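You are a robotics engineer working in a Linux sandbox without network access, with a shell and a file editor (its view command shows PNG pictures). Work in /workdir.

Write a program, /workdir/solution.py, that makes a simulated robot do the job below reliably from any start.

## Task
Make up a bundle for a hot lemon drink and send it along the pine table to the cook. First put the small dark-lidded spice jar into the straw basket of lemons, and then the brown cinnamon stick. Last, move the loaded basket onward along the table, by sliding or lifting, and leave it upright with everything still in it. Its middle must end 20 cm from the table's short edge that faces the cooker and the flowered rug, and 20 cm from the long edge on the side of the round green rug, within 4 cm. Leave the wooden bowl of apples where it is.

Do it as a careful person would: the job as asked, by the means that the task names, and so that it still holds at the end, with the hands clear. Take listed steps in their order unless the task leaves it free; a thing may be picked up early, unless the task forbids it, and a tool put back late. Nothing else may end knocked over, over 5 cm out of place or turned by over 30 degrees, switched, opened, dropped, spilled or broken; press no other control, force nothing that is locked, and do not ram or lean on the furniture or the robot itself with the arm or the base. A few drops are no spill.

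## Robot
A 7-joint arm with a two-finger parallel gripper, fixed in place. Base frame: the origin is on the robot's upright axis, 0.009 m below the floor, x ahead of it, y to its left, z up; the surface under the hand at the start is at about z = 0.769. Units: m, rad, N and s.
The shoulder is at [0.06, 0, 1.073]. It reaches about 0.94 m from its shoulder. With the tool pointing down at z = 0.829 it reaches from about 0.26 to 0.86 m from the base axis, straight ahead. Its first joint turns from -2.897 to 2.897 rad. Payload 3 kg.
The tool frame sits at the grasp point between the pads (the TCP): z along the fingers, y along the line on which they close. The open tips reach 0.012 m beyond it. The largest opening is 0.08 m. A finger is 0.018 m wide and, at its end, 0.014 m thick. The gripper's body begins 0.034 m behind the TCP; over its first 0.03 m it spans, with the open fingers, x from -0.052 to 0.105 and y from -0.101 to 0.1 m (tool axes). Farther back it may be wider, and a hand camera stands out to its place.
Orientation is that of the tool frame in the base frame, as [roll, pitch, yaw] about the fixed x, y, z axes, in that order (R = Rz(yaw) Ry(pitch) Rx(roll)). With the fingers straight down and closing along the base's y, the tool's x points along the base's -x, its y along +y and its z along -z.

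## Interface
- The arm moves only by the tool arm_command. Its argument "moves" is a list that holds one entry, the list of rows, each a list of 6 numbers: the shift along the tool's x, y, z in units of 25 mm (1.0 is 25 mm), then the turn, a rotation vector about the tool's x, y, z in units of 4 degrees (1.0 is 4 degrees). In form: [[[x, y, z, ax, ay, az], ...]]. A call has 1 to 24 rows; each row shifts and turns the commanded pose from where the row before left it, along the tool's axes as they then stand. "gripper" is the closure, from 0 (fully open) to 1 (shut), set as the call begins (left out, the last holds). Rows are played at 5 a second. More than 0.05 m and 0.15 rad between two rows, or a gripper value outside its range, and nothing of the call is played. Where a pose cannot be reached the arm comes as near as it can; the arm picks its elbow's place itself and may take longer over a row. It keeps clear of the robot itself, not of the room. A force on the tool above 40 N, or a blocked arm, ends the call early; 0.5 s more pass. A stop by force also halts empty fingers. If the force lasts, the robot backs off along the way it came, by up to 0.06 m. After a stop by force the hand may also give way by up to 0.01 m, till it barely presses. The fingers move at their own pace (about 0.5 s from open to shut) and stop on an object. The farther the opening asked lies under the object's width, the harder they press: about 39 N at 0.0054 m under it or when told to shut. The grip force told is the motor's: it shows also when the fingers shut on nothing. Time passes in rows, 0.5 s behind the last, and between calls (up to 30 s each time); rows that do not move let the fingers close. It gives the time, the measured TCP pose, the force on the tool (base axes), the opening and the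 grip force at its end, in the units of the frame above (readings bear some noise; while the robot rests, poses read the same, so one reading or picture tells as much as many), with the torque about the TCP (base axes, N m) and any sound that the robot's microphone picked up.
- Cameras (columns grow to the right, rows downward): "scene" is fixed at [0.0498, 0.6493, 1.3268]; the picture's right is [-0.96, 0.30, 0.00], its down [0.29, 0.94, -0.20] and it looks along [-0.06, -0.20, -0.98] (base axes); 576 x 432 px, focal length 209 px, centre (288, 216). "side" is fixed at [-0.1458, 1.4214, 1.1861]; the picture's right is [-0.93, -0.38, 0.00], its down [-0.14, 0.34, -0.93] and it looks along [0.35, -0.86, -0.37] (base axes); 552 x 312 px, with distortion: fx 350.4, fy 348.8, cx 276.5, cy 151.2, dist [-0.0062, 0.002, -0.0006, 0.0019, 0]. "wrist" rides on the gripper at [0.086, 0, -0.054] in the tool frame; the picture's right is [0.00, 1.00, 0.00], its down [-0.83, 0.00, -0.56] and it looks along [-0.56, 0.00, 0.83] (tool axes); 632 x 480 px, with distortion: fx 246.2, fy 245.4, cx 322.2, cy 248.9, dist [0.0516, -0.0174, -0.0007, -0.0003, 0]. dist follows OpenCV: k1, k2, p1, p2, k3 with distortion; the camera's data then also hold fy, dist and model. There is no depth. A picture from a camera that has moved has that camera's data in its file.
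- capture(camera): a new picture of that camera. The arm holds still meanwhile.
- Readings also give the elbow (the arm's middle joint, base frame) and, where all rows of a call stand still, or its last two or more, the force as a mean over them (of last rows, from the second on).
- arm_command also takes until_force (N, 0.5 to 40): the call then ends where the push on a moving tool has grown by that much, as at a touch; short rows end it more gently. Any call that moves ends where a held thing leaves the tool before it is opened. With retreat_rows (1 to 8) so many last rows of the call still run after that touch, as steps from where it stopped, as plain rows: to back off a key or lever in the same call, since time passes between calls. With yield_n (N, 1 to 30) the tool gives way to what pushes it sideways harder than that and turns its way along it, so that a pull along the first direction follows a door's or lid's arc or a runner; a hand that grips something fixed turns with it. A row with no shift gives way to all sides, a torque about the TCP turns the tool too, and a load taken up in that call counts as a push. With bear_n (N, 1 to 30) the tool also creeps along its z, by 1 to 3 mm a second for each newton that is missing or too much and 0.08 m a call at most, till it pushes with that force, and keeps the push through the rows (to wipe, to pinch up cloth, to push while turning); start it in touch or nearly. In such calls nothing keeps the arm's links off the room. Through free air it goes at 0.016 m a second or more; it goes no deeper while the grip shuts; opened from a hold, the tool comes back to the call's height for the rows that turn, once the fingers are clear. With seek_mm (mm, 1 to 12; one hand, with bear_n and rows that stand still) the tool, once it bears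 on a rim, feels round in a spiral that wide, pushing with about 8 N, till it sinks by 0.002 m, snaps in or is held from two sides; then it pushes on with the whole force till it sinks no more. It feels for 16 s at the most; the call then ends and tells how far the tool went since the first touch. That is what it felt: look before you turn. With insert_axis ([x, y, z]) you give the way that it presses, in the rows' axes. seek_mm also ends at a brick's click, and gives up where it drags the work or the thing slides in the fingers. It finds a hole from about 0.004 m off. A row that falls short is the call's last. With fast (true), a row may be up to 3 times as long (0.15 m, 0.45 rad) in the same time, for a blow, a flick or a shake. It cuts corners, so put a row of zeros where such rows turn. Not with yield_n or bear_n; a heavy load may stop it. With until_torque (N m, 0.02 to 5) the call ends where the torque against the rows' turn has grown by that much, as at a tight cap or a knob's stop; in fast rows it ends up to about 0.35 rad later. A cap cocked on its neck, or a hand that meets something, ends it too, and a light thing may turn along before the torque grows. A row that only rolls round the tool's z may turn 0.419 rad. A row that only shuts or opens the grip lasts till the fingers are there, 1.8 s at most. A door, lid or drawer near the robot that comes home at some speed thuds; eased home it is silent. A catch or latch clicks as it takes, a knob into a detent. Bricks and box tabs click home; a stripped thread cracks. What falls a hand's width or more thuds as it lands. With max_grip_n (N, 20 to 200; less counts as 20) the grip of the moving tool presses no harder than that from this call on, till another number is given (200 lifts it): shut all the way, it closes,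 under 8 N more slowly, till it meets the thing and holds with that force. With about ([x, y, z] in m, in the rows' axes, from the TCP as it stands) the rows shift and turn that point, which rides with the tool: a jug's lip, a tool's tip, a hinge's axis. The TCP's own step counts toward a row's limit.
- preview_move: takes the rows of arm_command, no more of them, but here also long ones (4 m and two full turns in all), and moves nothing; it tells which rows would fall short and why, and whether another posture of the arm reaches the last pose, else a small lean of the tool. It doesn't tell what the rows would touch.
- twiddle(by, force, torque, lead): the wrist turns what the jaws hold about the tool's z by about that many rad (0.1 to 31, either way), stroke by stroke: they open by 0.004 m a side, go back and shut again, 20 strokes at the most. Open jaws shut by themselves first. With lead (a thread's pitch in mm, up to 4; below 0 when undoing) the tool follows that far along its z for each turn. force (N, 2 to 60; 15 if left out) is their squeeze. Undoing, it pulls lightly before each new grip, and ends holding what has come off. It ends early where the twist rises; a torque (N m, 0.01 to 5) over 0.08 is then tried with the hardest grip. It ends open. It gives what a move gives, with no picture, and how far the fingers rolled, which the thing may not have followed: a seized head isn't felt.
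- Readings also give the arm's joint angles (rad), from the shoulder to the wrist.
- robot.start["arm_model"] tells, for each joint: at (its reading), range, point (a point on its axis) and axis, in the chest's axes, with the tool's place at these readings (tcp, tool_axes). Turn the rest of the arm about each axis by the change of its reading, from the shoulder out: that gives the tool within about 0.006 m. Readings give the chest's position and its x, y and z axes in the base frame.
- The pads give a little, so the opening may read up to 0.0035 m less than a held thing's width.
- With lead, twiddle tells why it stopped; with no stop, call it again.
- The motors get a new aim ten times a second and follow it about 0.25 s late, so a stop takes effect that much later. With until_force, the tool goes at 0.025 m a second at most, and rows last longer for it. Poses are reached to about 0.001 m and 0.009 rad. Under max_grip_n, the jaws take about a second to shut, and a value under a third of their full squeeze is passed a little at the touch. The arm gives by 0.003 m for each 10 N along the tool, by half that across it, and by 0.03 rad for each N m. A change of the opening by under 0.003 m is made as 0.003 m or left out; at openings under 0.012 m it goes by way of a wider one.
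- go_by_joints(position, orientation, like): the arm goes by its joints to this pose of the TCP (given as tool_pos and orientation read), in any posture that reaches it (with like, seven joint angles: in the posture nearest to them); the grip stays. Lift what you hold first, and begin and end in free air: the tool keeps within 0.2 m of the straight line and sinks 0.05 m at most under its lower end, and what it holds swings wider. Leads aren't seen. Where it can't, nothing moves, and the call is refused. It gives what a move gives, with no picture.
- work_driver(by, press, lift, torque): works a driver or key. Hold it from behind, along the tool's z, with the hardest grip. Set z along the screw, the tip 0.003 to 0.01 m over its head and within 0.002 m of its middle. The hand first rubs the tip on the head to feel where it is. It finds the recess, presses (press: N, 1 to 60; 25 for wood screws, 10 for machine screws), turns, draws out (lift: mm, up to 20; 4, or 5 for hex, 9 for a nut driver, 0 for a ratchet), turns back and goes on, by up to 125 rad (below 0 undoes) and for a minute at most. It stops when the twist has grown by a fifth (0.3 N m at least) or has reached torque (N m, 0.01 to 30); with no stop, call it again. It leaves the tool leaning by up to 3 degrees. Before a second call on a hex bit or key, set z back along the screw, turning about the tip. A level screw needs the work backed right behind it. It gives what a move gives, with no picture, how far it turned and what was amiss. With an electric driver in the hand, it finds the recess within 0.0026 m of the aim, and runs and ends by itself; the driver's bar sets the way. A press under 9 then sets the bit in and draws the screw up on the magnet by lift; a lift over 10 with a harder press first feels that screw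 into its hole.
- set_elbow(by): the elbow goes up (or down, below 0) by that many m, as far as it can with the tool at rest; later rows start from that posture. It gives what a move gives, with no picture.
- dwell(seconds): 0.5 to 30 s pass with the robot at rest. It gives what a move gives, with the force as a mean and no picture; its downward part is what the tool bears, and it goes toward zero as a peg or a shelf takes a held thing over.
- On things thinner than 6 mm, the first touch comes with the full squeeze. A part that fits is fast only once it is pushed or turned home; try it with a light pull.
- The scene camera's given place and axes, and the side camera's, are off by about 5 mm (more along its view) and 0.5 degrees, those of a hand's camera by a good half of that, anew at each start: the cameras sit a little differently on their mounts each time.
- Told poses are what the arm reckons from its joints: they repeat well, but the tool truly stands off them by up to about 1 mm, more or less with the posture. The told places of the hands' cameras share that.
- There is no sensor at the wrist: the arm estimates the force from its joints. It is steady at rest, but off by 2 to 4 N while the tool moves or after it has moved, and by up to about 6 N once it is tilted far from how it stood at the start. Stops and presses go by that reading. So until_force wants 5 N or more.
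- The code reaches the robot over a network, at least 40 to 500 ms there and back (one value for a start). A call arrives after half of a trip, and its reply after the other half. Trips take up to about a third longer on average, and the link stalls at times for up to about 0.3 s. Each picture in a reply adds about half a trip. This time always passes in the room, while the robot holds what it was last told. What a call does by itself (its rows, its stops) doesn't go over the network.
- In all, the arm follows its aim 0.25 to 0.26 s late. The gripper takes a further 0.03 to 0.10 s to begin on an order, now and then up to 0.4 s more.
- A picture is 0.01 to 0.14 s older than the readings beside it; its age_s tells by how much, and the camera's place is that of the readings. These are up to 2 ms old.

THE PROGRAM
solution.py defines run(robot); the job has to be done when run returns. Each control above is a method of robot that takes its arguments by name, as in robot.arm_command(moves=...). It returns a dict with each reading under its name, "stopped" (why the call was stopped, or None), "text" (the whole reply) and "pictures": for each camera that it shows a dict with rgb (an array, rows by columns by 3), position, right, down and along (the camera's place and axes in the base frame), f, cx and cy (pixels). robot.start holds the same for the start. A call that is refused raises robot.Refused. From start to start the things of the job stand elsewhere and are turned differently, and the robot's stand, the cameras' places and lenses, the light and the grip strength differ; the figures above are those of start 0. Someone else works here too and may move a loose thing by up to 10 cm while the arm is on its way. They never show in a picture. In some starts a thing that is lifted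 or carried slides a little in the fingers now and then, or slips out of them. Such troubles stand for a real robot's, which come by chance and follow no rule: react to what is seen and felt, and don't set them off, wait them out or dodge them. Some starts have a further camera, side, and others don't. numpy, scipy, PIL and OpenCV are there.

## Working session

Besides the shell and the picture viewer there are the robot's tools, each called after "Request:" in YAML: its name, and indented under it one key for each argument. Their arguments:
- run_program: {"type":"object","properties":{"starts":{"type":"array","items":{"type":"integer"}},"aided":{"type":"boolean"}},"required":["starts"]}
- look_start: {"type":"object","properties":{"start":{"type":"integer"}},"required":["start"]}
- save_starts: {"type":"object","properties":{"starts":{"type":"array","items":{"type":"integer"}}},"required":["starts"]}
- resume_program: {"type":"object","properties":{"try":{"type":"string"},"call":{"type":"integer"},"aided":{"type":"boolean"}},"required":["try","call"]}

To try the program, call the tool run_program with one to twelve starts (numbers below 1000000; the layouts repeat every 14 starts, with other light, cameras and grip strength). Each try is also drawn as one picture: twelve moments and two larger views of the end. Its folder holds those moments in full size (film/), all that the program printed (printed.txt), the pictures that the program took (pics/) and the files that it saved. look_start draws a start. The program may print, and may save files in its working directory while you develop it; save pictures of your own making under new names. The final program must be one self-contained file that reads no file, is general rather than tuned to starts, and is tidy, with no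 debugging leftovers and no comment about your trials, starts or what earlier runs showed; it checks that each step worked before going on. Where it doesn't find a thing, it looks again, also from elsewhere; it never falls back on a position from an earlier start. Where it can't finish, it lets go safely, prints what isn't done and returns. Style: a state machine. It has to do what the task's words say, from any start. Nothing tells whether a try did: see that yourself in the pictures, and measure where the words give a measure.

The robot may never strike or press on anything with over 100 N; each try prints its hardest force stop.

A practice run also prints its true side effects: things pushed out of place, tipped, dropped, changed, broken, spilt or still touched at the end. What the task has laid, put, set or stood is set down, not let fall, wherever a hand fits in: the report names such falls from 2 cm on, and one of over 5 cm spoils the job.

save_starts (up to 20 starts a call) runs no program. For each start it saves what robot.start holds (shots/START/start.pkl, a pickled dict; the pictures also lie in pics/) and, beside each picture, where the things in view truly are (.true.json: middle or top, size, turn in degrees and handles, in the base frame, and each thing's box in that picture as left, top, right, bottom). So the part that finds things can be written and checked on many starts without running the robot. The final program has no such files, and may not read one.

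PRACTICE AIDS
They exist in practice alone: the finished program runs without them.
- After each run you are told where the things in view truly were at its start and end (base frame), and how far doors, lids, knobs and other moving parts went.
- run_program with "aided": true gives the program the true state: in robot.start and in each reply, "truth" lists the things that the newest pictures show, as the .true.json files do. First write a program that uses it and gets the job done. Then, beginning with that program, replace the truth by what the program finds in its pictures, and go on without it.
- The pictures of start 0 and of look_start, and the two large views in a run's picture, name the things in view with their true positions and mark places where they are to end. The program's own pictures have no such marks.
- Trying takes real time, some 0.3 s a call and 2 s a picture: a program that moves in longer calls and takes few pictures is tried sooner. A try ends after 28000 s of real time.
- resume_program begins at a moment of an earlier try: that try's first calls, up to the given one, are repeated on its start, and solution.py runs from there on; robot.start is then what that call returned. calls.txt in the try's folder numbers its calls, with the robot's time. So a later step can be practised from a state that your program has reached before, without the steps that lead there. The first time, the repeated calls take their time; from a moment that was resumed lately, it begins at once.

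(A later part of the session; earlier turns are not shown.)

Request:
run_program:
  starts: [5,19,33,47,21,35,27,41,2,26]
  aided: true

```text
start 5: the program ran to its end; ended at 307 s after 201 calls; force stops 0; side effects: none; picture: runs/013_start5/film.png
truly, at the start (base frame, m): cloves jar middle [0.616, -0.104, 0.795], turned -22.0 degrees; straw basket middle [0.814, 0.094, 0.779], turned 7.0 degrees; cinnamon quill middle [0.555, 0.291, 0.759], turned 100.0 degrees; pine table top [0.533, 0.23, 0.752], turned 7.0 degrees; red apple middle [0.704, 0.382, 0.819], turned 147.0 degrees
truly, at the end (base frame, m): cloves jar middle [0.525, 0.624, 0.8], turned -4.0 degrees; straw basket middle [0.516, 0.626, 0.779], turned 8.0 degrees; cinnamon quill middle [0.46, 0.618, 0.764], turned 123.0 degrees; pine table top [0.533, 0.23, 0.752], turned 7.0 degrees; lemon middle [0.453, 0.662, 0.784], turned -165.0 degrees; lemon middle [0.506, 0.697, 0.786], turned 155.0 degrees; lemon middle [0.49, 0.565, 0.785], turned -56.0 degrees; lemon middle [0.564, 0.58, 0.787], turned 10.0 degrees; lemon middle [0.575, 0.659, 0.785], turned 82.0 degrees; red apple middle [0.704, 0.382, 0.819], turned 147.0 degrees; teak fruit bowl middle [0.747, 0.354, 0.796], turned 7.0 degrees; red apple middle [0.791, 0.377, 0.819], turned 27.0 degrees
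STOW_STICK: the thing slipped out of the fingers.
The jar and the stick are in the basket, which stands 0.6 cm from the cook's place.

start 19: the program ran to its end; ended at 176 s after 122 calls; force stops 0; side effects: none; picture: runs/013_start19/film.png
truly, at the start (base frame, m): cloves jar middle [0.616, -0.104, 0.795], turned -22.0 degrees; straw basket middle [0.814, 0.094, 0.779], turned 7.0 degrees; cinnamon quill middle [0.555, 0.291, 0.759], turned 100.0 degrees; pine table top [0.533, 0.23, 0.752], turned 7.0 degrees; red apple middle [0.704, 0.382, 0.819], turned 147.0 degrees; red apple middle [0.753, 0.305, 0.821], turned -83.0 degrees; lemon middle [0.746, 0.106, 0.784], turned -134.0 degrees; teak fruit bowl middle [0.747, 0.354, 0.796], turned 7.0 degrees; red apple middle [0.791, 0.377, 0.819], turned 27.0 degrees; lemon middle [0.803, 0.161, 0.786], turned 154.0 degrees
truly, at the end (base frame, m): cloves jar middle [0.516, 0.638, 0.8], turned -4.0 degrees; straw basket middle [0.514, 0.63, 0.779], turned 7.0 degrees; cinnamon quill middle [0.512, 0.573, 0.764], turned -161.0 degrees; pine table top [0.533, 0.23, 0.752], turned 7.0 degrees; lemon middle [0.446, 0.642, 0.784], turned -134.0 degrees; lemon middle [0.503, 0.698, 0.786], turned 155.0 degrees; lemon middle [0.473, 0.572, 0.785], turned -80.0 degrees; lemon middle [0.565, 0.588, 0.787], turned 19.0 degrees; lemon middle [0.574, 0.663, 0.785], turned 82.0 degrees; red apple middle [0.704, 0.382, 0.819], turned 147.0 degrees; teak fruit bowl middle [0.747, 0.354, 0.796], turned 7.0 degrees; red apple middle [0.791, 0.377, 0.819], turned 27.0 degrees
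The jar and the stick are in the basket, which stands 0.6 cm from the cook's place.

start 33: the program ran to its end; ended at 241 s after 136 calls; force stops 0; side effects: none; picture: runs/013_start33/film.png
truly, at the start (base frame, m): cloves jar middle [0.616, -0.104, 0.795], turned -22.0 degrees; straw basket middle [0.814, 0.094, 0.779], turned 7.0 degrees; cinnamon quill middle [0.555, 0.291, 0.759], turned 100.0 degrees; pine table top [0.533, 0.23, 0.752], turned 7.0 degrees
truly, at the end (base frame, m): cloves jar middle [0.513, 0.641, 0.8], turned -3.0 degrees; straw basket middle [0.512, 0.635, 0.779], turned 8.0 degrees; cinnamon quill middle [0.511, 0.58, 0.764], turned -158.0 degrees; pine table top [0.533, 0.23, 0.752], turned 7.0 degrees; lemon middle [0.445, 0.648, 0.784], turned -133.0 degrees; lemon middle [0.472, 0.578, 0.785], turned -79.0 degrees; lemon middle [0.502, 0.703, 0.786], turned 153.0 degrees; lemon middle [0.566, 0.593, 0.787], turned 20.0 degrees; lemon middle [0.572, 0.666, 0.785], turned 83.0 degrees; red apple middle [0.704, 0.382, 0.819], turned 147.0 degrees; teak fruit bowl middle [0.747, 0.354, 0.796], turned 7.0 degrees; red apple middle [0.791, 0.377, 0.819], turned 27.0 degrees
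SLIDE_BASKET: the arm fell short of its aim.
The jar and the stick are in the basket, which stands 0.4 cm from the cook's place.

start 47: the program ran to its end; ended at 225 s after 135 calls; force stops 0; side effects: none; picture: runs/013_start47/film.png
truly, at the start (base frame, m): cloves jar middle [0.616, -0.104, 0.795], turned -22.0 degrees; straw basket middle [0.814, 0.094, 0.779], turned 7.0 degrees; cinnamon quill middle [0.555, 0.291, 0.759], turned 100.0 degrees; pine table top [0.533, 0.23, 0.752], turned 7.0 degrees; red apple middle [0.704, 0.382, 0.819], turned 147.0 degrees; red apple middle [0.753, 0.305, 0.821], turned -83.0 degrees; teak fruit bowl middle [0.747, 0.354, 0.796], turned 7.0 degrees; lemon middle [0.746, 0.106, 0.784], turned -134.0 degrees
truly, at the end (base frame, m): cloves jar middle [0.521, 0.619, 0.8], turned -4.0 degrees; straw basket middle [0.514, 0.623, 0.779], turned 8.0 degrees; cinnamon quill middle [0.46, 0.617, 0.764], turned 123.0 degrees; pine table top [0.533, 0.23, 0.752], turned 7.0 degrees; lemon middle [0.447, 0.662, 0.784], turned -173.0 degrees; lemon middle [0.502, 0.691, 0.786], turned 155.0 degrees; lemon middle [0.489, 0.56, 0.785], turned -52.0 degrees; lemon middle [0.562, 0.577, 0.787], turned 10.0 degrees; lemon middle [0.573, 0.656, 0.785], turned 83.0 degrees; red apple middle [0.704, 0.382, 0.819], turned 147.0 degrees; teak fruit bowl middle [0.747, 0.354, 0.796], turned 7.0 degrees; red apple middle [0.791, 0.377, 0.819], turned 27.0 degrees
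The jar and the stick are in the basket, which stands 0.6 cm from the cook's place.

start 21: the program ran to its end; ended at 261 s after 163 calls; force stops 0; side effects: none; picture: runs/013_start21/film.png
truly, at the start (base frame, m): cloves jar middle [0.549, 0.289, 0.799], turned -146.0 degrees; straw basket middle [0.57, 0.535, 0.783], turned 45.0 degrees; cinnamon quill middle [0.163, 0.583, 0.762], turned 120.0 degrees; pine table top [0.266, 0.47, 0.756], turned 45.0 degrees
truly, at the end (base frame, m): cloves jar middle [-0.003, 0.778, 0.804], turned -101.0 degrees; straw basket middle [0.0, 0.769, 0.783], turned 30.0 degrees; cinnamon quill middle [0.016, 0.714, 0.767], turned -145.0 degrees; pine table top [0.266, 0.47, 0.756], turned 45.0 degrees; lemon middle [-0.069, 0.75, 0.788], turned -108.0 degrees; lemon middle [-0.026, 0.701, 0.789], turned -71.0 degrees; lemon middle [-0.036, 0.83, 0.789], turned -179.0 degrees; lemon middle [0.063, 0.751, 0.791], turned 43.0 degrees; lemon middle [0.042, 0.824, 0.788], turned 106.0 degrees; red apple middle [0.308, 0.695, 0.823], turned -175.0 degrees; teak fruit bowl middle [0.358, 0.699, 0.8], turned 45.0 degrees; red apple middle [0.38, 0.744, 0.823], turned 65.0 degrees
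The jar and the stick are in the basket, which stands 0.5 cm from the cook's place.

start 35: the program ran to its end; ended at 236 s after 151 calls; force stops 0; side effects: none; picture: runs/013_start35/film.png
truly, at the start (base frame, m): cloves jar middle [0.549, 0.289, 0.799], turned -146.0 degrees; straw basket middle [0.57, 0.535, 0.783], turned 45.0 degrees; cinnamon quill middle [0.163, 0.583, 0.762], turned 120.0 degrees; pine table top [0.266, 0.47, 0.756], turned 45.0 degrees
truly, at the end (base frame, m): cloves jar middle [0.005, 0.78, 0.804], turned -145.0 degrees; straw basket middle [0.007, 0.771, 0.783], turned 29.0 degrees; cinnamon quill middle [0.025, 0.716, 0.767], turned -150.0 degrees; pine table top [0.266, 0.47, 0.756], turned 45.0 degrees; lemon middle [-0.06, 0.754, 0.788], turned -110.0 degrees; lemon middle [-0.019, 0.705, 0.789], turned -68.0 degrees; lemon middle [-0.026, 0.829, 0.789], turned 177.0 degrees; lemon middle [0.069, 0.748, 0.791], turned 34.0 degrees; lemon middle [0.05, 0.822, 0.788], turned 105.0 degrees; red apple middle [0.308, 0.695, 0.823], turned -175.0 degrees; teak fruit bowl middle [0.358, 0.699, 0.8], turned 45.0 degrees; red apple middle [0.38, 0.744, 0.823], turned 65.0 degrees
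The jar and the stick are in the basket, which stands 0.4 cm from the cook's place.

start 27: the program ran to its end; ended at 226 s after 147 calls; force stops 0; side effects: none; picture: runs/013_start27/film.png
truly, at the start (base frame, m): cloves jar middle [0.226, 0.445, 0.811], turned 48.0 degrees; straw basket middle [0.62, 0.519, 0.794], turned 45.0 degrees; cinnamon quill middle [0.479, 0.375, 0.775], turned 129.0 degrees; pine table top [0.315, 0.454, 0.769], turned 45.0 degrees; red apple middle [0.357, 0.679, 0.836], turned -175.0 degrees; red apple middle [0.443, 0.648, 0.838], turned -45.0 degrees; teak fruit bowl middle [0.408, 0.683, 0.813], turned 45.0 degrees; red apple middle [0.429, 0.728, 0.836], turned 65.0 degrees
truly, at the end (base frame, m): cloves jar middle [0.061, 0.765, 0.816], turned 42.0 degrees; straw basket middle [0.053, 0.761, 0.794], turned 45.0 degrees; cinnamon quill middle [0.014, 0.731, 0.78], turned 158.0 degrees; pine table top [0.315, 0.454, 0.769], turned 45.0 degrees; lemon middle [-0.018, 0.754, 0.799], turned -137.0 degrees; lemon middle [0.006, 0.806, 0.8], turned -168.0 degrees; lemon middle [0.067, 0.701, 0.799], turned -20.0 degrees; lemon middle [0.115, 0.754, 0.801], turned 48.0 degrees; lemon middle [0.078, 0.82, 0.799], turned 120.0 degrees; red apple middle [0.357, 0.679, 0.836], turned -175.0 degrees; teak fruit bowl middle [0.408, 0.683, 0.813], turned 45.0 degrees; red apple middle [0.429, 0.728, 0.836], turned 65.0 degrees
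The jar and the stick are in the basket, which stands 0.4 cm from the cook's place.

start 41: the program ran to its end; ended at 210 s after 147 calls; force stops 0; side effects: none; picture: runs/013_start41/film.png
truly, at the start (base frame, m): cloves jar middle [0.226, 0.445, 0.811], turned 48.0 degrees; straw basket middle [0.62, 0.519, 0.794], turned 45.0 degrees; cinnamon quill middle [0.479, 0.375, 0.775], turned 129.0 degrees; pine table top [0.315, 0.454, 0.769], turned 45.0 degrees; red apple middle [0.357, 0.679, 0.836], turned -175.0 degrees; red apple middle [0.443, 0.648, 0.838], turned -45.0 degrees; teak fruit bowl middle [0.408, 0.683, 0.813], turned 45.0 degrees; red apple middle [0.429, 0.728, 0.836], turned 65.0 degrees; lemon middle [0.563, 0.488, 0.799], turned -96.0 degrees; lemon middle [0.574, 0.562, 0.8], turned -168.0 degrees
truly, at the end (base frame, m): cloves jar middle [0.061, 0.763, 0.816], turned 17.0 degrees; straw basket middle [0.052, 0.759, 0.794], turned 45.0 degrees; cinnamon quill middle [0.012, 0.727, 0.78], turned 162.0 degrees; pine table top [0.315, 0.454, 0.769], turned 45.0 degrees; lemon middle [-0.017, 0.753, 0.799], turned -130.0 degrees; lemon middle [0.068, 0.7, 0.799], turned -15.0 degrees; lemon middle [0.006, 0.808, 0.8], turned -166.0 degrees; lemon middle [0.114, 0.752, 0.801], turned 48.0 degrees; lemon middle [0.077, 0.817, 0.799], turned 119.0 degrees; red apple middle [0.357, 0.679, 0.836], turned -175.0 degrees; teak fruit bowl middle [0.408, 0.683, 0.813], turned 45.0 degrees; red apple middle [0.429, 0.728, 0.836], turned 65.0 degrees
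The jar and the stick are in the basket, which stands 0.5 cm from the cook's place.

start 2: the program ran to its end; ended at 225 s after 152 calls; force stops 0; side effects: none; picture: runs/013_start2/film.png
truly, at the start (base frame, m): cloves jar middle [0.419, 0.454, 0.809], turned -102.0 degrees; straw basket middle [0.576, 0.577, 0.792], turned 49.0 degrees; cinnamon quill middle [0.369, 0.324, 0.772], turned -15.0 degrees; pine table top [0.278, 0.489, 0.766], turned 49.0 degrees; lemon middle [0.593, 0.515, 0.797], turned -20.0 degrees; lemon middle [0.521, 0.542, 0.796], turned -92.0 degrees; lemon middle [0.642, 0.574, 0.799], turned 52.0 degrees; lemon middle [0.526, 0.617, 0.798], turned -164.0 degrees
truly, at the end (base frame, m): cloves jar middle [-0.014, 0.755, 0.813], turned -99.0 degrees; straw basket middle [-0.019, 0.763, 0.792], turned 52.0 degrees; cinnamon quill middle [-0.052, 0.717, 0.777], turned -14.0 degrees; pine table top [0.278, 0.489, 0.766], turned 49.0 degrees; lemon middle [-0.088, 0.739, 0.796], turned -125.0 degrees; lemon middle [-0.082, 0.8, 0.798], turned -162.0 degrees; lemon middle [0.003, 0.701, 0.797], turned -14.0 degrees; lemon middle [-0.015, 0.824, 0.797], turned 136.0 degrees; lemon middle [0.041, 0.765, 0.799], turned 65.0 degrees; red apple middle [0.302, 0.717, 0.833], turned -171.0 degrees; teak fruit bowl middle [0.352, 0.725, 0.81], turned 49.0 degrees; red apple middle [0.37, 0.771, 0.833], turned 69.0 degrees
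The jar and the stick are in the basket, which stands 1.4 cm from the cook's place.

start 26: the program ran to its end; ended at 235 s after 163 calls; force stops 0; side effects: none; picture: runs/013_start26/film.png
truly, at the start (base frame, m): cloves jar middle [0.461, -0.083, 0.808], turned -23.0 degrees; straw basket middle [0.745, 0.065, 0.791], turned 6.0 degrees; cinnamon quill middle [0.488, 0.16, 0.772], turned 130.0 degrees; pine table top [0.466, 0.204, 0.766], turned 6.0 degrees
truly, at the end (base frame, m): cloves jar middle [0.455, 0.617, 0.813], turned -3.0 degrees; straw basket middle [0.453, 0.605, 0.791], turned 7.0 degrees; cinnamon quill middle [0.463, 0.556, 0.777], turned -141.0 degrees; pine table top [0.466, 0.204, 0.766], turned 6.0 degrees; lemon middle [0.39, 0.617, 0.796], turned -134.0 degrees; lemon middle [0.425, 0.549, 0.796], turned -62.0 degrees; lemon middle [0.443, 0.669, 0.797], turned 154.0 degrees; lemon middle [0.508, 0.641, 0.796], turned 78.0 degrees; lemon middle [0.515, 0.579, 0.798], turned 33.0 degrees; red apple middle [0.639, 0.354, 0.832], turned 146.0 degrees; teak fruit bowl middle [0.681, 0.326, 0.81], turned 6.0 degrees; red apple middle [0.725, 0.348, 0.832], turned 26.0 degrees
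The jar and the stick are in the basket, which stands 0.3 cm from the cook's place.
```

```bash
cd /workdir && python dev/sum.py 013; grep -n -B22 -A14 'fell short' runs/013_start33/out.txt | cut -c1-250
```

```text
013_start2 SG.R.R.jJ>.kK>.B.B. dz [-1.0, -2.0] goal(-5,-3) basket(-17,-5) turn 3 bowl(0,0) clov foot 5 t0 cinn foot 5 t0 down ['-0.0008', '0.0031']
013_start5 SG.R.R.jJ>.kKkKkK>!.kK>!.kK>.B. dz [-3.0, -3.0] goal(-3,-9) basket(2,-14) turn 1 bowl(0,0) clov foot 5 t0 cinn foot 5 t0 down ['-0.0004', '0.006']
013_start19 SG.R.jJ>.kK>.B. dz [-1.0, -1.0] goal(-5,-6) basket(1,-10) turn 0 bowl(0,0) clov foot 5 t0 cinn foot 5 t0 down ['-0.0004', '0.0081']
013_start21 SG.R.R.jJjJ>.kK>.B.B. dz [-1.0, -1.0] goal(-3,-5) basket(-6,-9) turn -15 bowl(0,0) clov foot 5 t0 cinn foot 5 t0 down ['-0.0005', '0.0052']
013_start26 SG.R.R.jJ>.kKkK>>.B. dz [-1.0, -1.0] goal(-4,-7) basket(0,-9) turn 1 bowl(0,0) clov foot 4 t0 cinn foot 4 t0 down ['-0.0007', '0.0369', '0.0336']
013_start27 SG.R.R.jJjJ>.kK>.B. dz [-2.0, -1.5] goal(-2,-6) basket(3,-7) turn 0 bowl(0,0) clov foot 5 t0 cinn foot 5 t0 down ['-0.0008', '0.0023']
013_start33 SG.R.jJ>.kK>>.B!. dz [1.0, -0.5] goal(-4,-4) basket(0,-4) turn 1 bowl(0,0) clov foot 5 t0 cinn foot 5 t0 down ['0.0008', '0.0401', '0.0071']
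013_start35 SG.R.R.jJ>.kK>.B.B. dz [-1.0, -2.0] goal(3,-8) basket(1,-13) turn -16 bowl(0,0) clov foot 5 t0 cinn foot 5 t0 down ['-0.0007', '0.0038']
013_start41 SG.R.R.jJjJ>.kK>.B. dz [-2.0, -3.0] goal(-4,-5) basket(1,-7) turn 0 bowl(0,0) clov foot 5 t0 cinn foot 5 t0 down ['-0.0002', '0.0028']
013_start47 SG.R.R.jJ>.kK>.B. dz [1.0, -1.5] goal(-4,-13) basket(0,-17) turn 1 bowl(0,0) clov foot 5 t0 cinn foot 5 t0 down ['-0.0002', '0.0052']
175-STATE SLIDE_BASKET 185.7
176-      #110 6  Pose([0.7434 0.279  1.1119] y27 tw-40 l0) F [1.6, -0.4, -0.6] q [-0.3  1.   0.2  1.5] o 0.08 0.0  
177-      #111 PIC 35 [('clov', [0.814, 0.101, 0.8], -4.0, 0), ('stra', [0.814, 0.094, 0.779], 7.0, 0), ('cinn', [0.813, 0.038, 0.764], -159.0, 0)]
178-      #112 4  Pose([0.6838 0.3947 1.1117] y27 tw-50 l0) F [0.6, -1.2, 0.3] q [-0.2  1.   0.2  1.5] o 0.08 0.0  
179-      #113 PIC 36 [('clov', [0.814, 0.101, 0.8], -4.0, 0), ('stra', [0.814, 0.094, 0.779], 7.0, 0), ('cinn', [0.813, 0.038, 0.764], -159.0, 0)]
180-    find_bowl Dish([0.7455 0.3538] r0.140) [0.7785] 0.1s
181-    reaches True  0.0s
182-      #115 1 {'gripper': 0.65} Pose([0.6836 0.395  1.111 ] y27 tw-50 l0) F [0.4, -1.1, 0.1] q [-0.2  1.   0.2  1.5] o 0.0282 0.0  
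183-      #116 15  Pose([ 0.8337 -0.0443  0.8528] y8 tw-34 l18) F [1.3, 0.0, -0.2] q [-0.2  0.9  0.5  1.3] o 0.0282 0.0  
184-      #117 PIC 37 [('clov', [0.814, 0.101, 0.8], -4.0, 0), ('stra', [0.814, 0.094, 0.779], 7.0, 0), ('cinn', [0.813, 0.038, 0.764], -159.0, 0)]
185-    find_basket Dish([0.8081 0.1023] r0.131) [0.3675] 0.2s
186-      #118 13 {'until_force': 7} Pose([ 0.831  -0.0257  0.7954] y7 tw-36 l18) F [0.3, -1.1, -1.1] q [-0.2  0.9  0.6  1.2] o 0.0282 0.1  
187-      #119 2 {'gripper': 1.0, 'max_grip_n': 200} Pose([ 0.8314 -0.0254  0.7962] y7 tw-36 l17) F [-0.3, -0.6, 1.1] q [-0.2  0.9  0.6  1.2] o 0.009 22.8  
188-      #120 10  Pose([ 0.7125 -0.0417  0.7964] y7 tw-34 l18) F [0.9, -0.3, -4.4] q [-0.3  1.7  0.6  0.9] o 0.0093 22.8  
189-      #121 10  Pose([0.6006 0.0036 0.802 ] y7 tw-38 l18) F [1.4, -0.5, -1.3] q [-0.2  2.2  0.7  0.7] o 0.009 23.2  
190-      #122 10  Pose([0.5184 0.0933 0.802 ] y8 tw-49 l18) F [1.7, -2.6, 3.2] q [-0.1  2.4  0.8  0.5] o 0.0087 23.0  
191-      #123 10  Pose([0.4806 0.2093 0.8018] y8 tw-64 l18) F [0.3, -4.4, 11.4] q [-0.   2.5  0.9  0.4] o 0.0087 23.2  
192-      #124 10  Pose([0.4922 0.3302 0.8019] y7 tw-75 l18) F [0.4, -5.4, 13.2] q [0.  2.3 0.8 0.4] o 0.0087 22.8  
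193-      #125 10  Pose([0.5132 0.4516 0.8018] y8 tw-82 l18) F [0.2, -5.9, 18.7] q [-0.1  1.9  0.7  0.5] o 0.0087 23.4  
194-      #126 7  Pose([0.5268 0.5198 0.8018] y8 tw-85 l18) F [-4.5, -5.0, 21.5] q [-0.1  1.7  0.6  0.5] o 0.0087 23.3  
195-      #127 1 {'gripper': 0.65} Pose([0.5254 0.5195 0.8024] y8 tw-85 l17) F [0.2, -0.4, -0.9] q [-0.1  1.7  0.6  0.5] o 0.0285 0.0  
196-      #128 5  Pose([0.5295 0.4968 0.8532] y7 tw-84 l18) F [0.4, -0.2, -0.8] q [-0.1  1.8  0.6  0.6] o 0.0285 0.0  
197:PRINT SLIDE_BASKET: the arm fell short of its aim.
198-STATE RECOVER 227.2
199-      #129 4  Pose([0.5323 0.4816 0.9006] y7 tw-83 l18) F [0.5, -0.4, -1.6] q [-0.1  1.8  0.5  0.7] o 0.0285 0.0  
200-      #130 9  Pose([0.5311 0.4813 1.1121] y7 tw-83 l18) F [0.1, -1.1, 0.2] q [-0.2  1.7  0.4  1.1] o 0.0285 0.1  
201-      #131 JOINTS Pose([0.3745 0.3214 1.2506] y46 tw-45 l0) [0.778, -0.339, 0.014, 1.97, 0.007, 1.506, -0.009] None
202-STATE TAKE_STOCK 233.5
203-      #132 1 {'gripper': 0.0} Pose([0.3748 0.3218 1.2503] y46 tw-45 l0) F [0.8, -0.4, -0.6] q [0.  2.  0.  1.5] o 0.08 0.2  
204-      #133 11  Pose([0.5305 0.6005 0.9505] y55 tw-42 l0) F [0.5, -0.4, 0.3] q [ 0.1  1.1 -0.1  1.2] o 0.08 0.1  
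205-      #134 PIC 38 [('clov', [0.513, 0.641, 0.8], -3.0, 0), ('stra', [0.512, 0.635, 0.779], 8.0, 0), ('cinn', [0.511, 0.58, 0.764], -158.0, 0)]
206-      #135 2  Pose([0.4709 0.6426 0.9519] y55 tw-48 l0) F [0.0, 0.5, 0.4] q [ 0.1  1.1 -0.1  1.2] o 0.08 0.0  
207-      #136 PIC 39 [('clov', [0.513, 0.641, 0.8], -3.0, 0), ('stra', [0.512, 0.635, 0.779], 8.0, 0), ('cinn', [0.511, 0.58, 0.764], -158.0, 0)]
208-    find_jar Rod([0.5112 0.6391 0.8014] h0 t0 L0.085)  0.0s
209-    find_basket Dish([0.5119 0.6375] r0.126) [0.7128] 0.2s
210-    find_jar Rod([0.5112 0.6391 0.8014] h0 t0 L0.085)  0.0s
211-    find_stick Rod([0.5111 0.5804 0.7639] h111 t90 L0.077) [[], [], [0.3733], [0.3424]] 0.4s
```

```bash
cd /workdir && awk '/STATE FIND_STICK/{p=1} /STATE SLIDE/{p=0} p' runs/013_start5/out.txt | grep -v 'find_jar\|find_basket' | cut -c1-230 | head -130
```

```text
STATE FIND_STICK 125.3
      #86 7  Pose([0.5543 0.2495 0.9495] y30 tw-41 l0) F [-0.5, -1.5, 0.9] q [ 0.   2.2 -0.   0.8] o 0.0799 0.0  
      #87 PIC 28 [('clov', [0.823, 0.091, 0.8], -5.0, 0), ('stra', [0.814, 0.095, 0.779], 7.0, 0), ('cinn', [0.555, 0.291, 0.759], 100.0, 0)]
      #88 2  Pose([0.5178 0.3117 0.9489] y30 tw-49 l0) F [-1.0, 1.4, -0.6] q [ 0.1  2.2 -0.   0.8] o 0.0799 0.0  
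      #89 PIC 29 [('clov', [0.823, 0.091, 0.8], -5.0, 0), ('stra', [0.814, 0.095, 0.779], 7.0, 0), ('cinn', [0.555, 0.291, 0.759], 100.0, 0)]
    find_stick Rod([0.5548 0.2906 0.755 ] h10 t90 L0.084) [[0.2635, 0.05261], [0.3095, 0]] 1.0s
STATE TAKE_STICK 129.7
    reaches True  0.0s
    reachable [Pose([0.5272 0.286  0.7645] y10 tw-67 l0), 0.036]  0.0s
      #91 1 {'gripper': 0.55} Pose([0.5188 0.3119 0.9492] y30 tw-49 l0) F [-1.1, 1.2, -0.5] q [ 0.1  2.2 -0.   0.8] o 0.0362 0.1  
      #92 6  Pose([0.5279 0.2855 0.794 ] y10 tw-67 l0) F [-0.8, 0.9, -1.2] q [ 0.   2.2 -0.   0.4] o 0.0362 0.2  
      #93 PIC 30 [('clov', [0.823, 0.091, 0.8], -5.0, 0), ('stra', [0.814, 0.095, 0.779], 7.0, 0), ('cinn', [0.573, 0.361, 0.759], 102.0, 0)]
    stick_stays False [[ 0.0683  0.1002  0.0322 -0.0476 -0.0321 -0.0525 -0.0147 -0.0118  0.0489]] 0.0s
STATE FIND_STICK 134.4
      #94 5  Pose([0.5268 0.285  0.909 ] y10 tw-67 l0) F [0.2, 0.1, -0.7] q [ 0.1  2.2 -0.   0.7] o 0.0362 0.1  
      #95 1 {'gripper': 0.0} Pose([0.527  0.2851 0.9091] y10 tw-67 l0) F [0.2, 0.1, -0.3] q [ 0.1  2.2 -0.   0.7] o 0.0797 0.0  
      #96 3  Pose([0.5553 0.25   0.9495] y30 tw-42 l0) F [-0.1, 0.9, -0.1] q [ 0.1  2.2 -0.   0.8] o 0.0797 0.0  
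      #97 PIC 31 [('clov', [0.823, 0.091, 0.8], -5.0, 0), ('stra', [0.814, 0.095, 0.779], 7.0, 0), ('cinn', [0.579, 0.381, 0.759], 102.0, 0)]
      #98 2  Pose([0.5191 0.3116 0.9483] y31 tw-49 l0) F [-0.7, -0.7, -0.6] q [ 0.1  2.2 -0.   0.8] o 0.0797 0.0  
      #99 PIC 32 [('clov', [0.823, 0.091, 0.8], -5.0, 0), ('stra', [0.814, 0.095, 0.779], 7.0, 0), ('cinn', [0.579, 0.381, 0.759], 102.0, 0)]
    find_stick Rod([0.579  0.3806 0.755 ] h12 t90 L0.085) [[0.1574, 0.04254], [0.1468, 0.01479]] 1.0s
      #100 2  Pose([0.5842 0.3398 0.9496] y37 tw-41 l0) F [0.5, 1.1, -0.4] q [ 0.1  1.9 -0.   0.9] o 0.0797 0.1  
      #101 PIC 33 [('clov', [0.823, 0.091, 0.8], -5.0, 0), ('stra', [0.814, 0.095, 0.779], 7.0, 0), ('cinn', [0.579, 0.381, 0.759], 102.0, 0)]
      #102 2  Pose([0.5421 0.3967 0.9481] y36 tw-48 l0) F [-0.5, -0.6, -1.1] q [ 0.1  1.9 -0.1  0.9] o 0.0797 0.0  
      #103 PIC 34 [('clov', [0.823, 0.091, 0.8], -5.0, 0), ('stra', [0.814, 0.095, 0.779], 7.0, 0), ('cinn', [0.579, 0.381, 0.759], 102.0, 0)]
    find_stick Rod([0.5789 0.3811 0.755 ] h12 t90 L0.085) [[0.1571, 0.06207], [0.1703, 0.03447]] 0.9s
STATE TAKE_STICK 145.1
    reachable [None, None]  0.0s
    reaches True  0.0s
    reachable [Pose([0.5453 0.3754 0.7674] y349 tw-94 l17), 0.04]  0.0s
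      #105 1 {'gripper': 0.5} Pose([0.542  0.3974 0.9482] y36 tw-48 l0) F [-0.8, 0.1, -0.3] q [ 0.1  1.9 -0.   0.9] o 0.0398 0.0  
      #106 11  Pose([0.5223 0.3796 0.8446] y-11 tw-96 l17) F [-0.8, -0.7, -1.0] q [-0.2  2.1 -0.4  0.4] o 0.0398 0.0  
      #107 17 {'until_force': 7} Pose([0.5453 0.3755 0.7677] y-11 tw-94 l18) F [-1.9, -0.2, 0.6] q [-0.2  2.  -0.5  0.3] o 0.0398 0.1  
      #108 2 {'gripper': 1.0, 'max_grip_n': 20} Pose([0.5451 0.3754 0.7676] y-11 tw-94 l18) F [-1.9, -0.2, 0.5] q [-0.2  2.1 -0.5  0.3] o 0.0108 17.0  
      #109 15  Pose([0.4772 0.3883 0.7681] y-11 tw-99 l18) F [0.1, 0.1, -0.5] q [-0.3  2.2 -0.5  0.2] o 0.0108 17.5  
      #110 1 {'gripper': 0.5} Pose([0.4772 0.3883 0.7682] y-11 tw-99 l18) F [0.1, 0.1, -0.5] q [-0.3  2.2 -0.5  0.2] o 0.0398 0.1  
STATE FIND_STICK 162.0
      #111 6  Pose([0.4774 0.3873 0.9094] y-11 tw-99 l18) F [-0.1, 0.9, 0.9] q [-0.2  2.3 -0.4  0.5] o 0.0398 0.1  
      #112 1 {'gripper': 0.0} Pose([0.4775 0.3874 0.9092] y-11 tw-99 l18) F [-0.1, 1.0, 0.9] q [-0.2  2.3 -0.4  0.5] o 0.0797 0.0  
      #113 10  Pose([0.519  0.3552 0.9486] y42 tw-41 l0) F [-0.1, 1.1, -0.1] q [0.  2.1 0.  0.8] o 0.0797 0.0  
      #114 PIC 35 [('clov', [0.823, 0.091, 0.8], -5.0, 0), ('stra', [0.814, 0.095, 0.779], 7.0, 0), ('cinn', [0.513, 0.382, 0.759], 79.0, 0)]
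      #115 2  Pose([0.4713 0.4073 0.9489] y41 tw-49 l0) F [-0.7, 0.4, -1.4] q [ 0.1  2.1 -0.   0.8] o 0.0797 0.0  
      #116 PIC 36 [('clov', [0.823, 0.091, 0.8], -5.0, 0), ('stra', [0.814, 0.095, 0.779], 7.0, 0), ('cinn', [0.513, 0.382, 0.759], 79.0, 0)]
    find_stick Rod([0.5125 0.3808 0.755 ] h169 t90 L0.084) [[0.2691, 0], [0.2829, 0]] 1.0s
STATE TAKE_STICK 169.4
    reaches True  0.0s
    reachable [Pose([0.4849 0.3862 0.7645] y-11 tw-98 l0), 0.036]  0.0s
      #118 1 {'gripper': 0.55} Pose([0.4718 0.4077 0.9491] y41 tw-49 l0) F [-0.8, 1.1, -0.8] q [ 0.1  2.1 -0.   0.8] o 0.038 0.1  
      #119 10  Pose([0.4849 0.3866 0.7944] y-11 tw-98 l0) F [-1.7, -0.5, -0.1] q [-0.1  2.1  0.1  0.5] o 0.0349 0.1  
      #120 PIC 37 [('clov', [0.823, 0.091, 0.8], -5.0, 0), ('stra', [0.814, 0.095, 0.779], 7.0, 0), ('cinn', [0.513, 0.382, 0.759], 79.0, 0)]
    stick_stays True [[0.4352 0.4562 0.4628 0.4609 0.4687 0.4702 0.4642 0.4595 0.4352]] 0.0s
      #121 6 {'until_force': 7} Pose([0.4844 0.3861 0.7648] y-11 tw-98 l0) F [0.0, -0.1, 0.2] q [-0.1  2.1  0.1  0.4] o 0.0349 0.0  
      #122 PIC 38 [('clov', [0.823, 0.091, 0.8], -5.0, 0), ('stra', [0.814, 0.095, 0.779], 7.0, 0), ('cinn', [0.513, 0.382, 0.759], 79.0, 0)]
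    stick_stays True [[0.3273 0.37   0.3844 0.3765 0.4282 0.4739 0.5125 0.3906 0.319 ]] 0.0s
      #123 2 {'gripper': 1.0, 'max_grip_n': 20} Pose([0.4843 0.3859 0.7647] y-11 tw-98 l0) F [-0.1, -0.1, 0.2] q [-0.1  2.1  0.1  0.4] o 0.011 15.8  
STATE STOW_STICK 180.5
    plan_stick Pose([0.7341 0.0743 0.7695] y32 tw-19 l0) [0.004314] 0.4s
      #124 11  Pose([0.4844 0.3862 0.9087] y-11 tw-98 l0) F [-0.1, 0.9, -0.6] q [-0.1  2.1  0.   0.7] o 0.011 15.8  
      #125 22  Pose([0.4949 0.247  0.9085] y2 tw-72 l0) F [-1.2, 1.2, 0.1] q [-0.1  2.4  0.   0.6] o 0.0 21.4 stopped in row 7: the held thing left the tool; the commanded pose is now the measured one 
PRINT STOW_STICK: the thing slipped out of the fingers.
STATE RECOVER 186.1
      #126 4  Pose([0.495  0.2469 0.959 ] y2 tw-72 l0) F [-0.7, 0.1, -1.3] q [-0.1  2.4  0.   0.8] o 0.0 21.0  
STATE TAKE_STOCK 187.7
      #127 1 {'gripper': 0.0} Pose([0.4953 0.2469 0.9581] y2 tw-72 l0) F [-0.8, 0.0, -1.1] q [-0.1  2.4  0.   0.8] o 0.0799 0.1  
      #128 9  Pose([0.7986 0.0563 0.9505] y7 tw-42 l0) F [-0.9, 1.4, -0.5] q [-0.2  1.3  0.2  1.1] o 0.0799 0.1  
      #129 PIC 39 [('clov', [0.823, 0.091, 0.8], -5.0, 0), ('stra', [0.814, 0.095, 0.779], 7.0, 0), ('cinn', [0.512, 0.272, 0.759], 92.0, 0)]
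      #130 2  Pose([0.7904 0.1269 0.9486] y7 tw-48 l0) F [0.4, -0.6, -0.8] q [-0.2  1.3  0.1  1.1] o 0.0799 0.1  
      #131 PIC 40 [('clov', [0.823, 0.091, 0.8], -5.0, 0), ('stra', [0.814, 0.095, 0.779], 7.0, 0), ('cinn', [0.512, 0.272, 0.759], 92.0, 0)]
STATE FIND_STICK 193.1
      #132 8  Pose([0.4957 0.2068 0.9494] y29 tw-41 l0) F [-0.8, 0.1, -0.5] q [-0.1  2.4  0.   0.7] o 0.0799 0.0  
      #133 PIC 41 [('clov', [0.823, 0.091, 0.8], -5.0, 0), ('stra', [0.814, 0.095, 0.779], 7.0, 0), ('cinn', [0.512, 0.272, 0.759], 92.0, 0)]
      #134 2  Pose([0.4599 0.2685 0.9486] y30 tw-49 l0) F [-0.3, -0.7, 0.7] q [-0.   2.4 -0.   0.7] o 0.0799 0.0  
      #135 PIC 42 [('clov', [0.823, 0.091, 0.8], -5.0, 0), ('stra', [0.814, 0.095, 0.779], 7.0, 0), ('cinn', [0.512, 0.272, 0.759], 92.0, 0)]
    find_stick Rod([0.5116 0.2714 0.755 ] h2 t90 L0.084) [[0.2336, 0.04021], [0.2296, 0.03568]] 1.0s
STATE TAKE_STICK 198.3
    reaches True  0.0s
    reachable [Pose([0.4838 0.2702 0.7645] y2 tw-75 l0), 0.036]  0.0s
      #137 1 {'gripper': 0.55} Pose([0.46   0.2687 0.949 ] y30 tw-49 l0) F [-0.1, -0.8, 0.5] q [-0.   2.4  0.   0.7] o 0.038 0.1  
      #138 7  Pose([0.4835 0.2696 0.7944] y2 tw-75 l0) F [1.0, 0.1, 1.4] q [-0.   2.4  0.   0.4] o 0.0349 0.1  
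      #139 PIC 43 [('clov', [0.823, 0.091, 0.8], -5.0, 0), ('stra', [0.814, 0.095, 0.779], 7.0, 0), ('cinn', [0.512, 0.272, 0.759], 92.0, 0)]
    stick_stays True [[0.399  0.4236 0.4699 0.4631 0.4622 0.4552 0.4569 0.4471 0.4521]] 0.0s
      #140 6 {'until_force': 7} Pose([0.4843 0.2709 0.764 ] y2 tw-75 l0) F [-1.3, 1.6, 1.0] q [-0.   2.3  0.1  0.3] o 0.0349 0.0  
      #141 PIC 44 [('clov', [0.823, 0.091, 0.8], -5.0, 0), ('stra', [0.814, 0.095, 0.779], 7.0, 0), ('cinn', [0.512, 0.272, 0.759], 92.0, 0)]
    stick_stays True [[0.2643 0.3382 0.4236 0.4562 0.4717 0.4176 0.4129 0.3705 0.3655]] 0.0s
      #142 2 {'gripper': 1.0, 'max_grip_n': 20} Pose([0.4844 0.2709 0.7641] y2 tw-75 l0) F [-1.3, 1.6, 0.9] q [-0.   2.3  0.1  0.3] o 0.011 16.1  
STATE STOW_STICK 210.1
    plan_stick Pose([0.7341 0.0775 0.7695] y28 tw-24 l0) [0.004532] 0.4s
      #143 11  Pose([0.4833 0.2703 0.9098] y2 tw-75 l0) F [0.1, 0.3, -1.0] q [-0.1  2.4  0.   0.6] o 0.011 16.2  
      #144 16  Pose([0.6021 0.1232 0.9092] y17 tw-41 l0) F [-1.4, 0.2, 1.3] q [-0.1  2.2  0.1  0.7] o 0.0 10.9 stopped in row 8: the held thing left the tool; the commanded pose is now the measured one 
PRINT STOW_STICK: the thing slipped out of the fingers.
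STATE RECOVER 215.7
      #145 4  Pose([0.6022 0.1235 0.9596] y17 tw-41 l0) F [-1.5, 0.7, -2.2] q [-0.2  2.2  0.   0.8] o 0.0 11.6  
STATE TAKE_STOCK 217.2
      #146 1 {'gripper': 0.0} Pose([0.6022 0.1235 0.9594] y17 tw-41 l0) F [-1.5, 0.7, -2.2] q [-0.2  2.2  0.   0.8] o 0.0799 0.0  
      #147 6  Pose([0.799  0.0554 0.9491] y7 tw-42 l0) F [0.1, 1.5, -0.6] q [-0.2  1.3  0.1  1.1] o 0.0799 0.1  
      #148 PIC 45 [('clov', [0.823, 0.091, 0.8], -5.0, 0), ('stra', [0.814, 0.095, 0.779], 7.0, 0), ('cinn', [0.607, 0.145, 0.759], 106.0, 0)]
      #149 2  Pose([0.7899 0.1265 0.9477] y7 tw-48 l0) F [-1.2, 0.6, 0.3] q [-0.2  1.3  0.1  1.1] o 0.0799 0.0  
      #150 PIC 46 [('clov', [0.823, 0.091, 0.8], -5.0, 0), ('stra', [0.814, 0.095, 0.779], 7.0, 0), ('cinn', [0.607, 0.145, 0.759], 106.0, 0)]
STATE FIND_STICK 222.0
      #151 6  Pose([0.5902 0.0836 0.9495] y13 tw-41 l0) F [-0.2, 0.2, -1.0] q [-0.2  2.2  0.   0.8] o 0.0799 0.0  
      #152 PIC 47 [('clov', [0.823, 0.091, 0.8], -5.0, 0), ('stra', [0.814, 0.095, 0.779], 7.0, 0), ('cinn', [0.607, 0.145, 0.759], 106.0, 0)]
      #153 2  Pose([0.5747 0.1538 0.9482] y13 tw-49 l0) F [0.8, -0.8, -0.5] q [-0.1  2.2  0.   0.8] o 0.0799 0.1  
      #154 PIC 48 [('clov', [0.823, 0.091, 0.8], -5.0, 0), ('stra', [0.814, 0.095, 0.779], 7.0, 0), ('cinn', [0.607, 0.145, 0.759], 106.0, 0)]
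    find_stick Rod([0.6069 0.1446 0.755 ] h16 t90 L0.085) [[0.2592, 0.05038], [0.2352, 0.04056]] 1.0s
STATE TAKE_STICK 226.3
    reaches True  0.0s
    reachable [Pose([0.5796 0.1367 0.7645] y16 tw-44 l0), 0.036]  0.0s
      #156 1 {'gripper': 0.55} Pose([0.575  0.154  0.9483] y13 tw-49 l0) F [0.7, -0.6, -0.5] q [-0.1  2.2  0.   0.8] o 0.0349 0.1  
      #157 5  Pose([0.5795 0.1365 0.7939] y16 tw-43 l0) F [-0.7, 1.9, 0.9] q [-0.1  2.2  0.1  0.4] o 0.0349 0.1  
      #158 PIC 49 [('clov', [0.823, 0.091, 0.8], -5.0, 0), ('stra', [0.814, 0.095, 0.779], 7.0, 0), ('cinn', [0.607, 0.145, 0.759], 106.0, 0)]
    stick_stays True [[0.4785 0.4887 0.5194 0.5412 0.5729 0.5638 0.5695 0.5666 0.5774]] 0.0s
      #159 6 {'until_force': 7} Pose([0.5801 0.1364 0.7652] y16 tw-44 l0) F [-0.8, -0.6, 1.4] q [-0.1  2.2  0.1  0.4] o 0.0349 0.1  
      #160 PIC 50 [('clov', [0.823, 0.091, 0.8], -5.0, 0), ('stra', [0.814, 0.095, 0.779], 7.0, 0), ('cinn', [0.607, 0.145, 0.759], 106.0, 0)]
    stick_stays True [[0.3319 0.4502 0.4631 0.4827 0.5307 0.5589 0.538  0.5254 0.521 ]] 0.0s
      #161 2 {'gripper': 1.0, 'max_grip_n': 20} Pose([0.58   0.1365 0.7653] y16 tw-44 l0) F [-0.7, -0.6, 1.2] q [-0.1  2.2  0.1  0.4] o 0.011 15.9  
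STATE STOW_STICK 237.4
    plan_stick Pose([0.7341 0.0735 0.7695] y32 tw-19 l0) [0.004312] 0.5s
      #162 11  Pose([0.5793 0.1361 0.909 ] y16 tw-44 l0) F [-1.1, 1.4, -0.4] q [-0.1  2.3  0.   0.7] o 0.011 15.4  
      #163 9  Pose([0.7347 0.0738 0.8604] y32 tw-19 l0) F [0.7, 0.0, 0.1] q [-0.1  1.7  0.1  0.8] o 0.011 15.0  
      #164 PIC 51 [('clov', [0.823, 0.091, 0.8], -5.0, 0), ('stra', [0.814, 0.095, 0.779], 7.0, 0), ('cinn', [0.759, 0.088, 0.853], 122.0, 0)]
      #165 17 {'until_force': 7} Pose([0.7335 0.0738 0.7762] y32 tw-19 l0) F [-3.0, 0.1, 4.5] q [-0.1  1.7  0.1  0.7] o 0.011 16.0  
      #166 7 {'until_force': 7} Pose([0.7341 0.073  0.7764] y32 tw-19 l0) F [-0.7, -1.0, 2.7] q [-0.1  1.7  0.1  0.7] o 0.011 15.7 stopped in row 2: the force on the tool changed by as much as was asked; the commanded pose now lie
      #167 1  Pose([0.7332 0.0733 0.7795] y32 tw-19 l0) F [-0.7, -0.6, 0.2] q [-0.1  1.7  0.1  0.7] o 0.011 16.1  
      #168 9 {'until_force': 7} Pose([0.7343 0.0727 0.7755] y32 tw-19 l0) F [-1.3, -0.9, 2.6] q [-0.1  1.7  0.1  0.7] o 0.011 16.1 stopped in row 6: the force on the tool changed by as much as was asked; the commanded pose now lie
    set_down 0.006  0.0s
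      #169 1 {'gripper': 0.775} Pose([0.7333 0.0733 0.7751] y32 tw-19 l0) F [-2.1, -0.6, 2.5] q [-0.1  1.7  0.1  0.7] o 0.0178 0.0  
      #170 7  Pose([0.7349 0.0734 0.8593] y32 tw-19 l1) F [-1.8, 0.9, 0.5] q [-0.1  1.7  0.1  0.8] o 0.0178 0.1  
STATE TAKE_STOCK 255.5
      #171 2  Pose([0.7348 0.0725 0.9086] y32 tw-19 l0) F [1.2, 0.1, -1.2] q [-0.1  1.7  0.1  0.9] o 0.0178 0.0  
      #172 1 {'gripper': 0.0} Pose([0.7348 0.0727 0.9089] y32 tw-19 l1) F [0.7, 0.2, -0.6] q [-0.1  1.7  0.1  0.9] o 0.0797 0.0  
```

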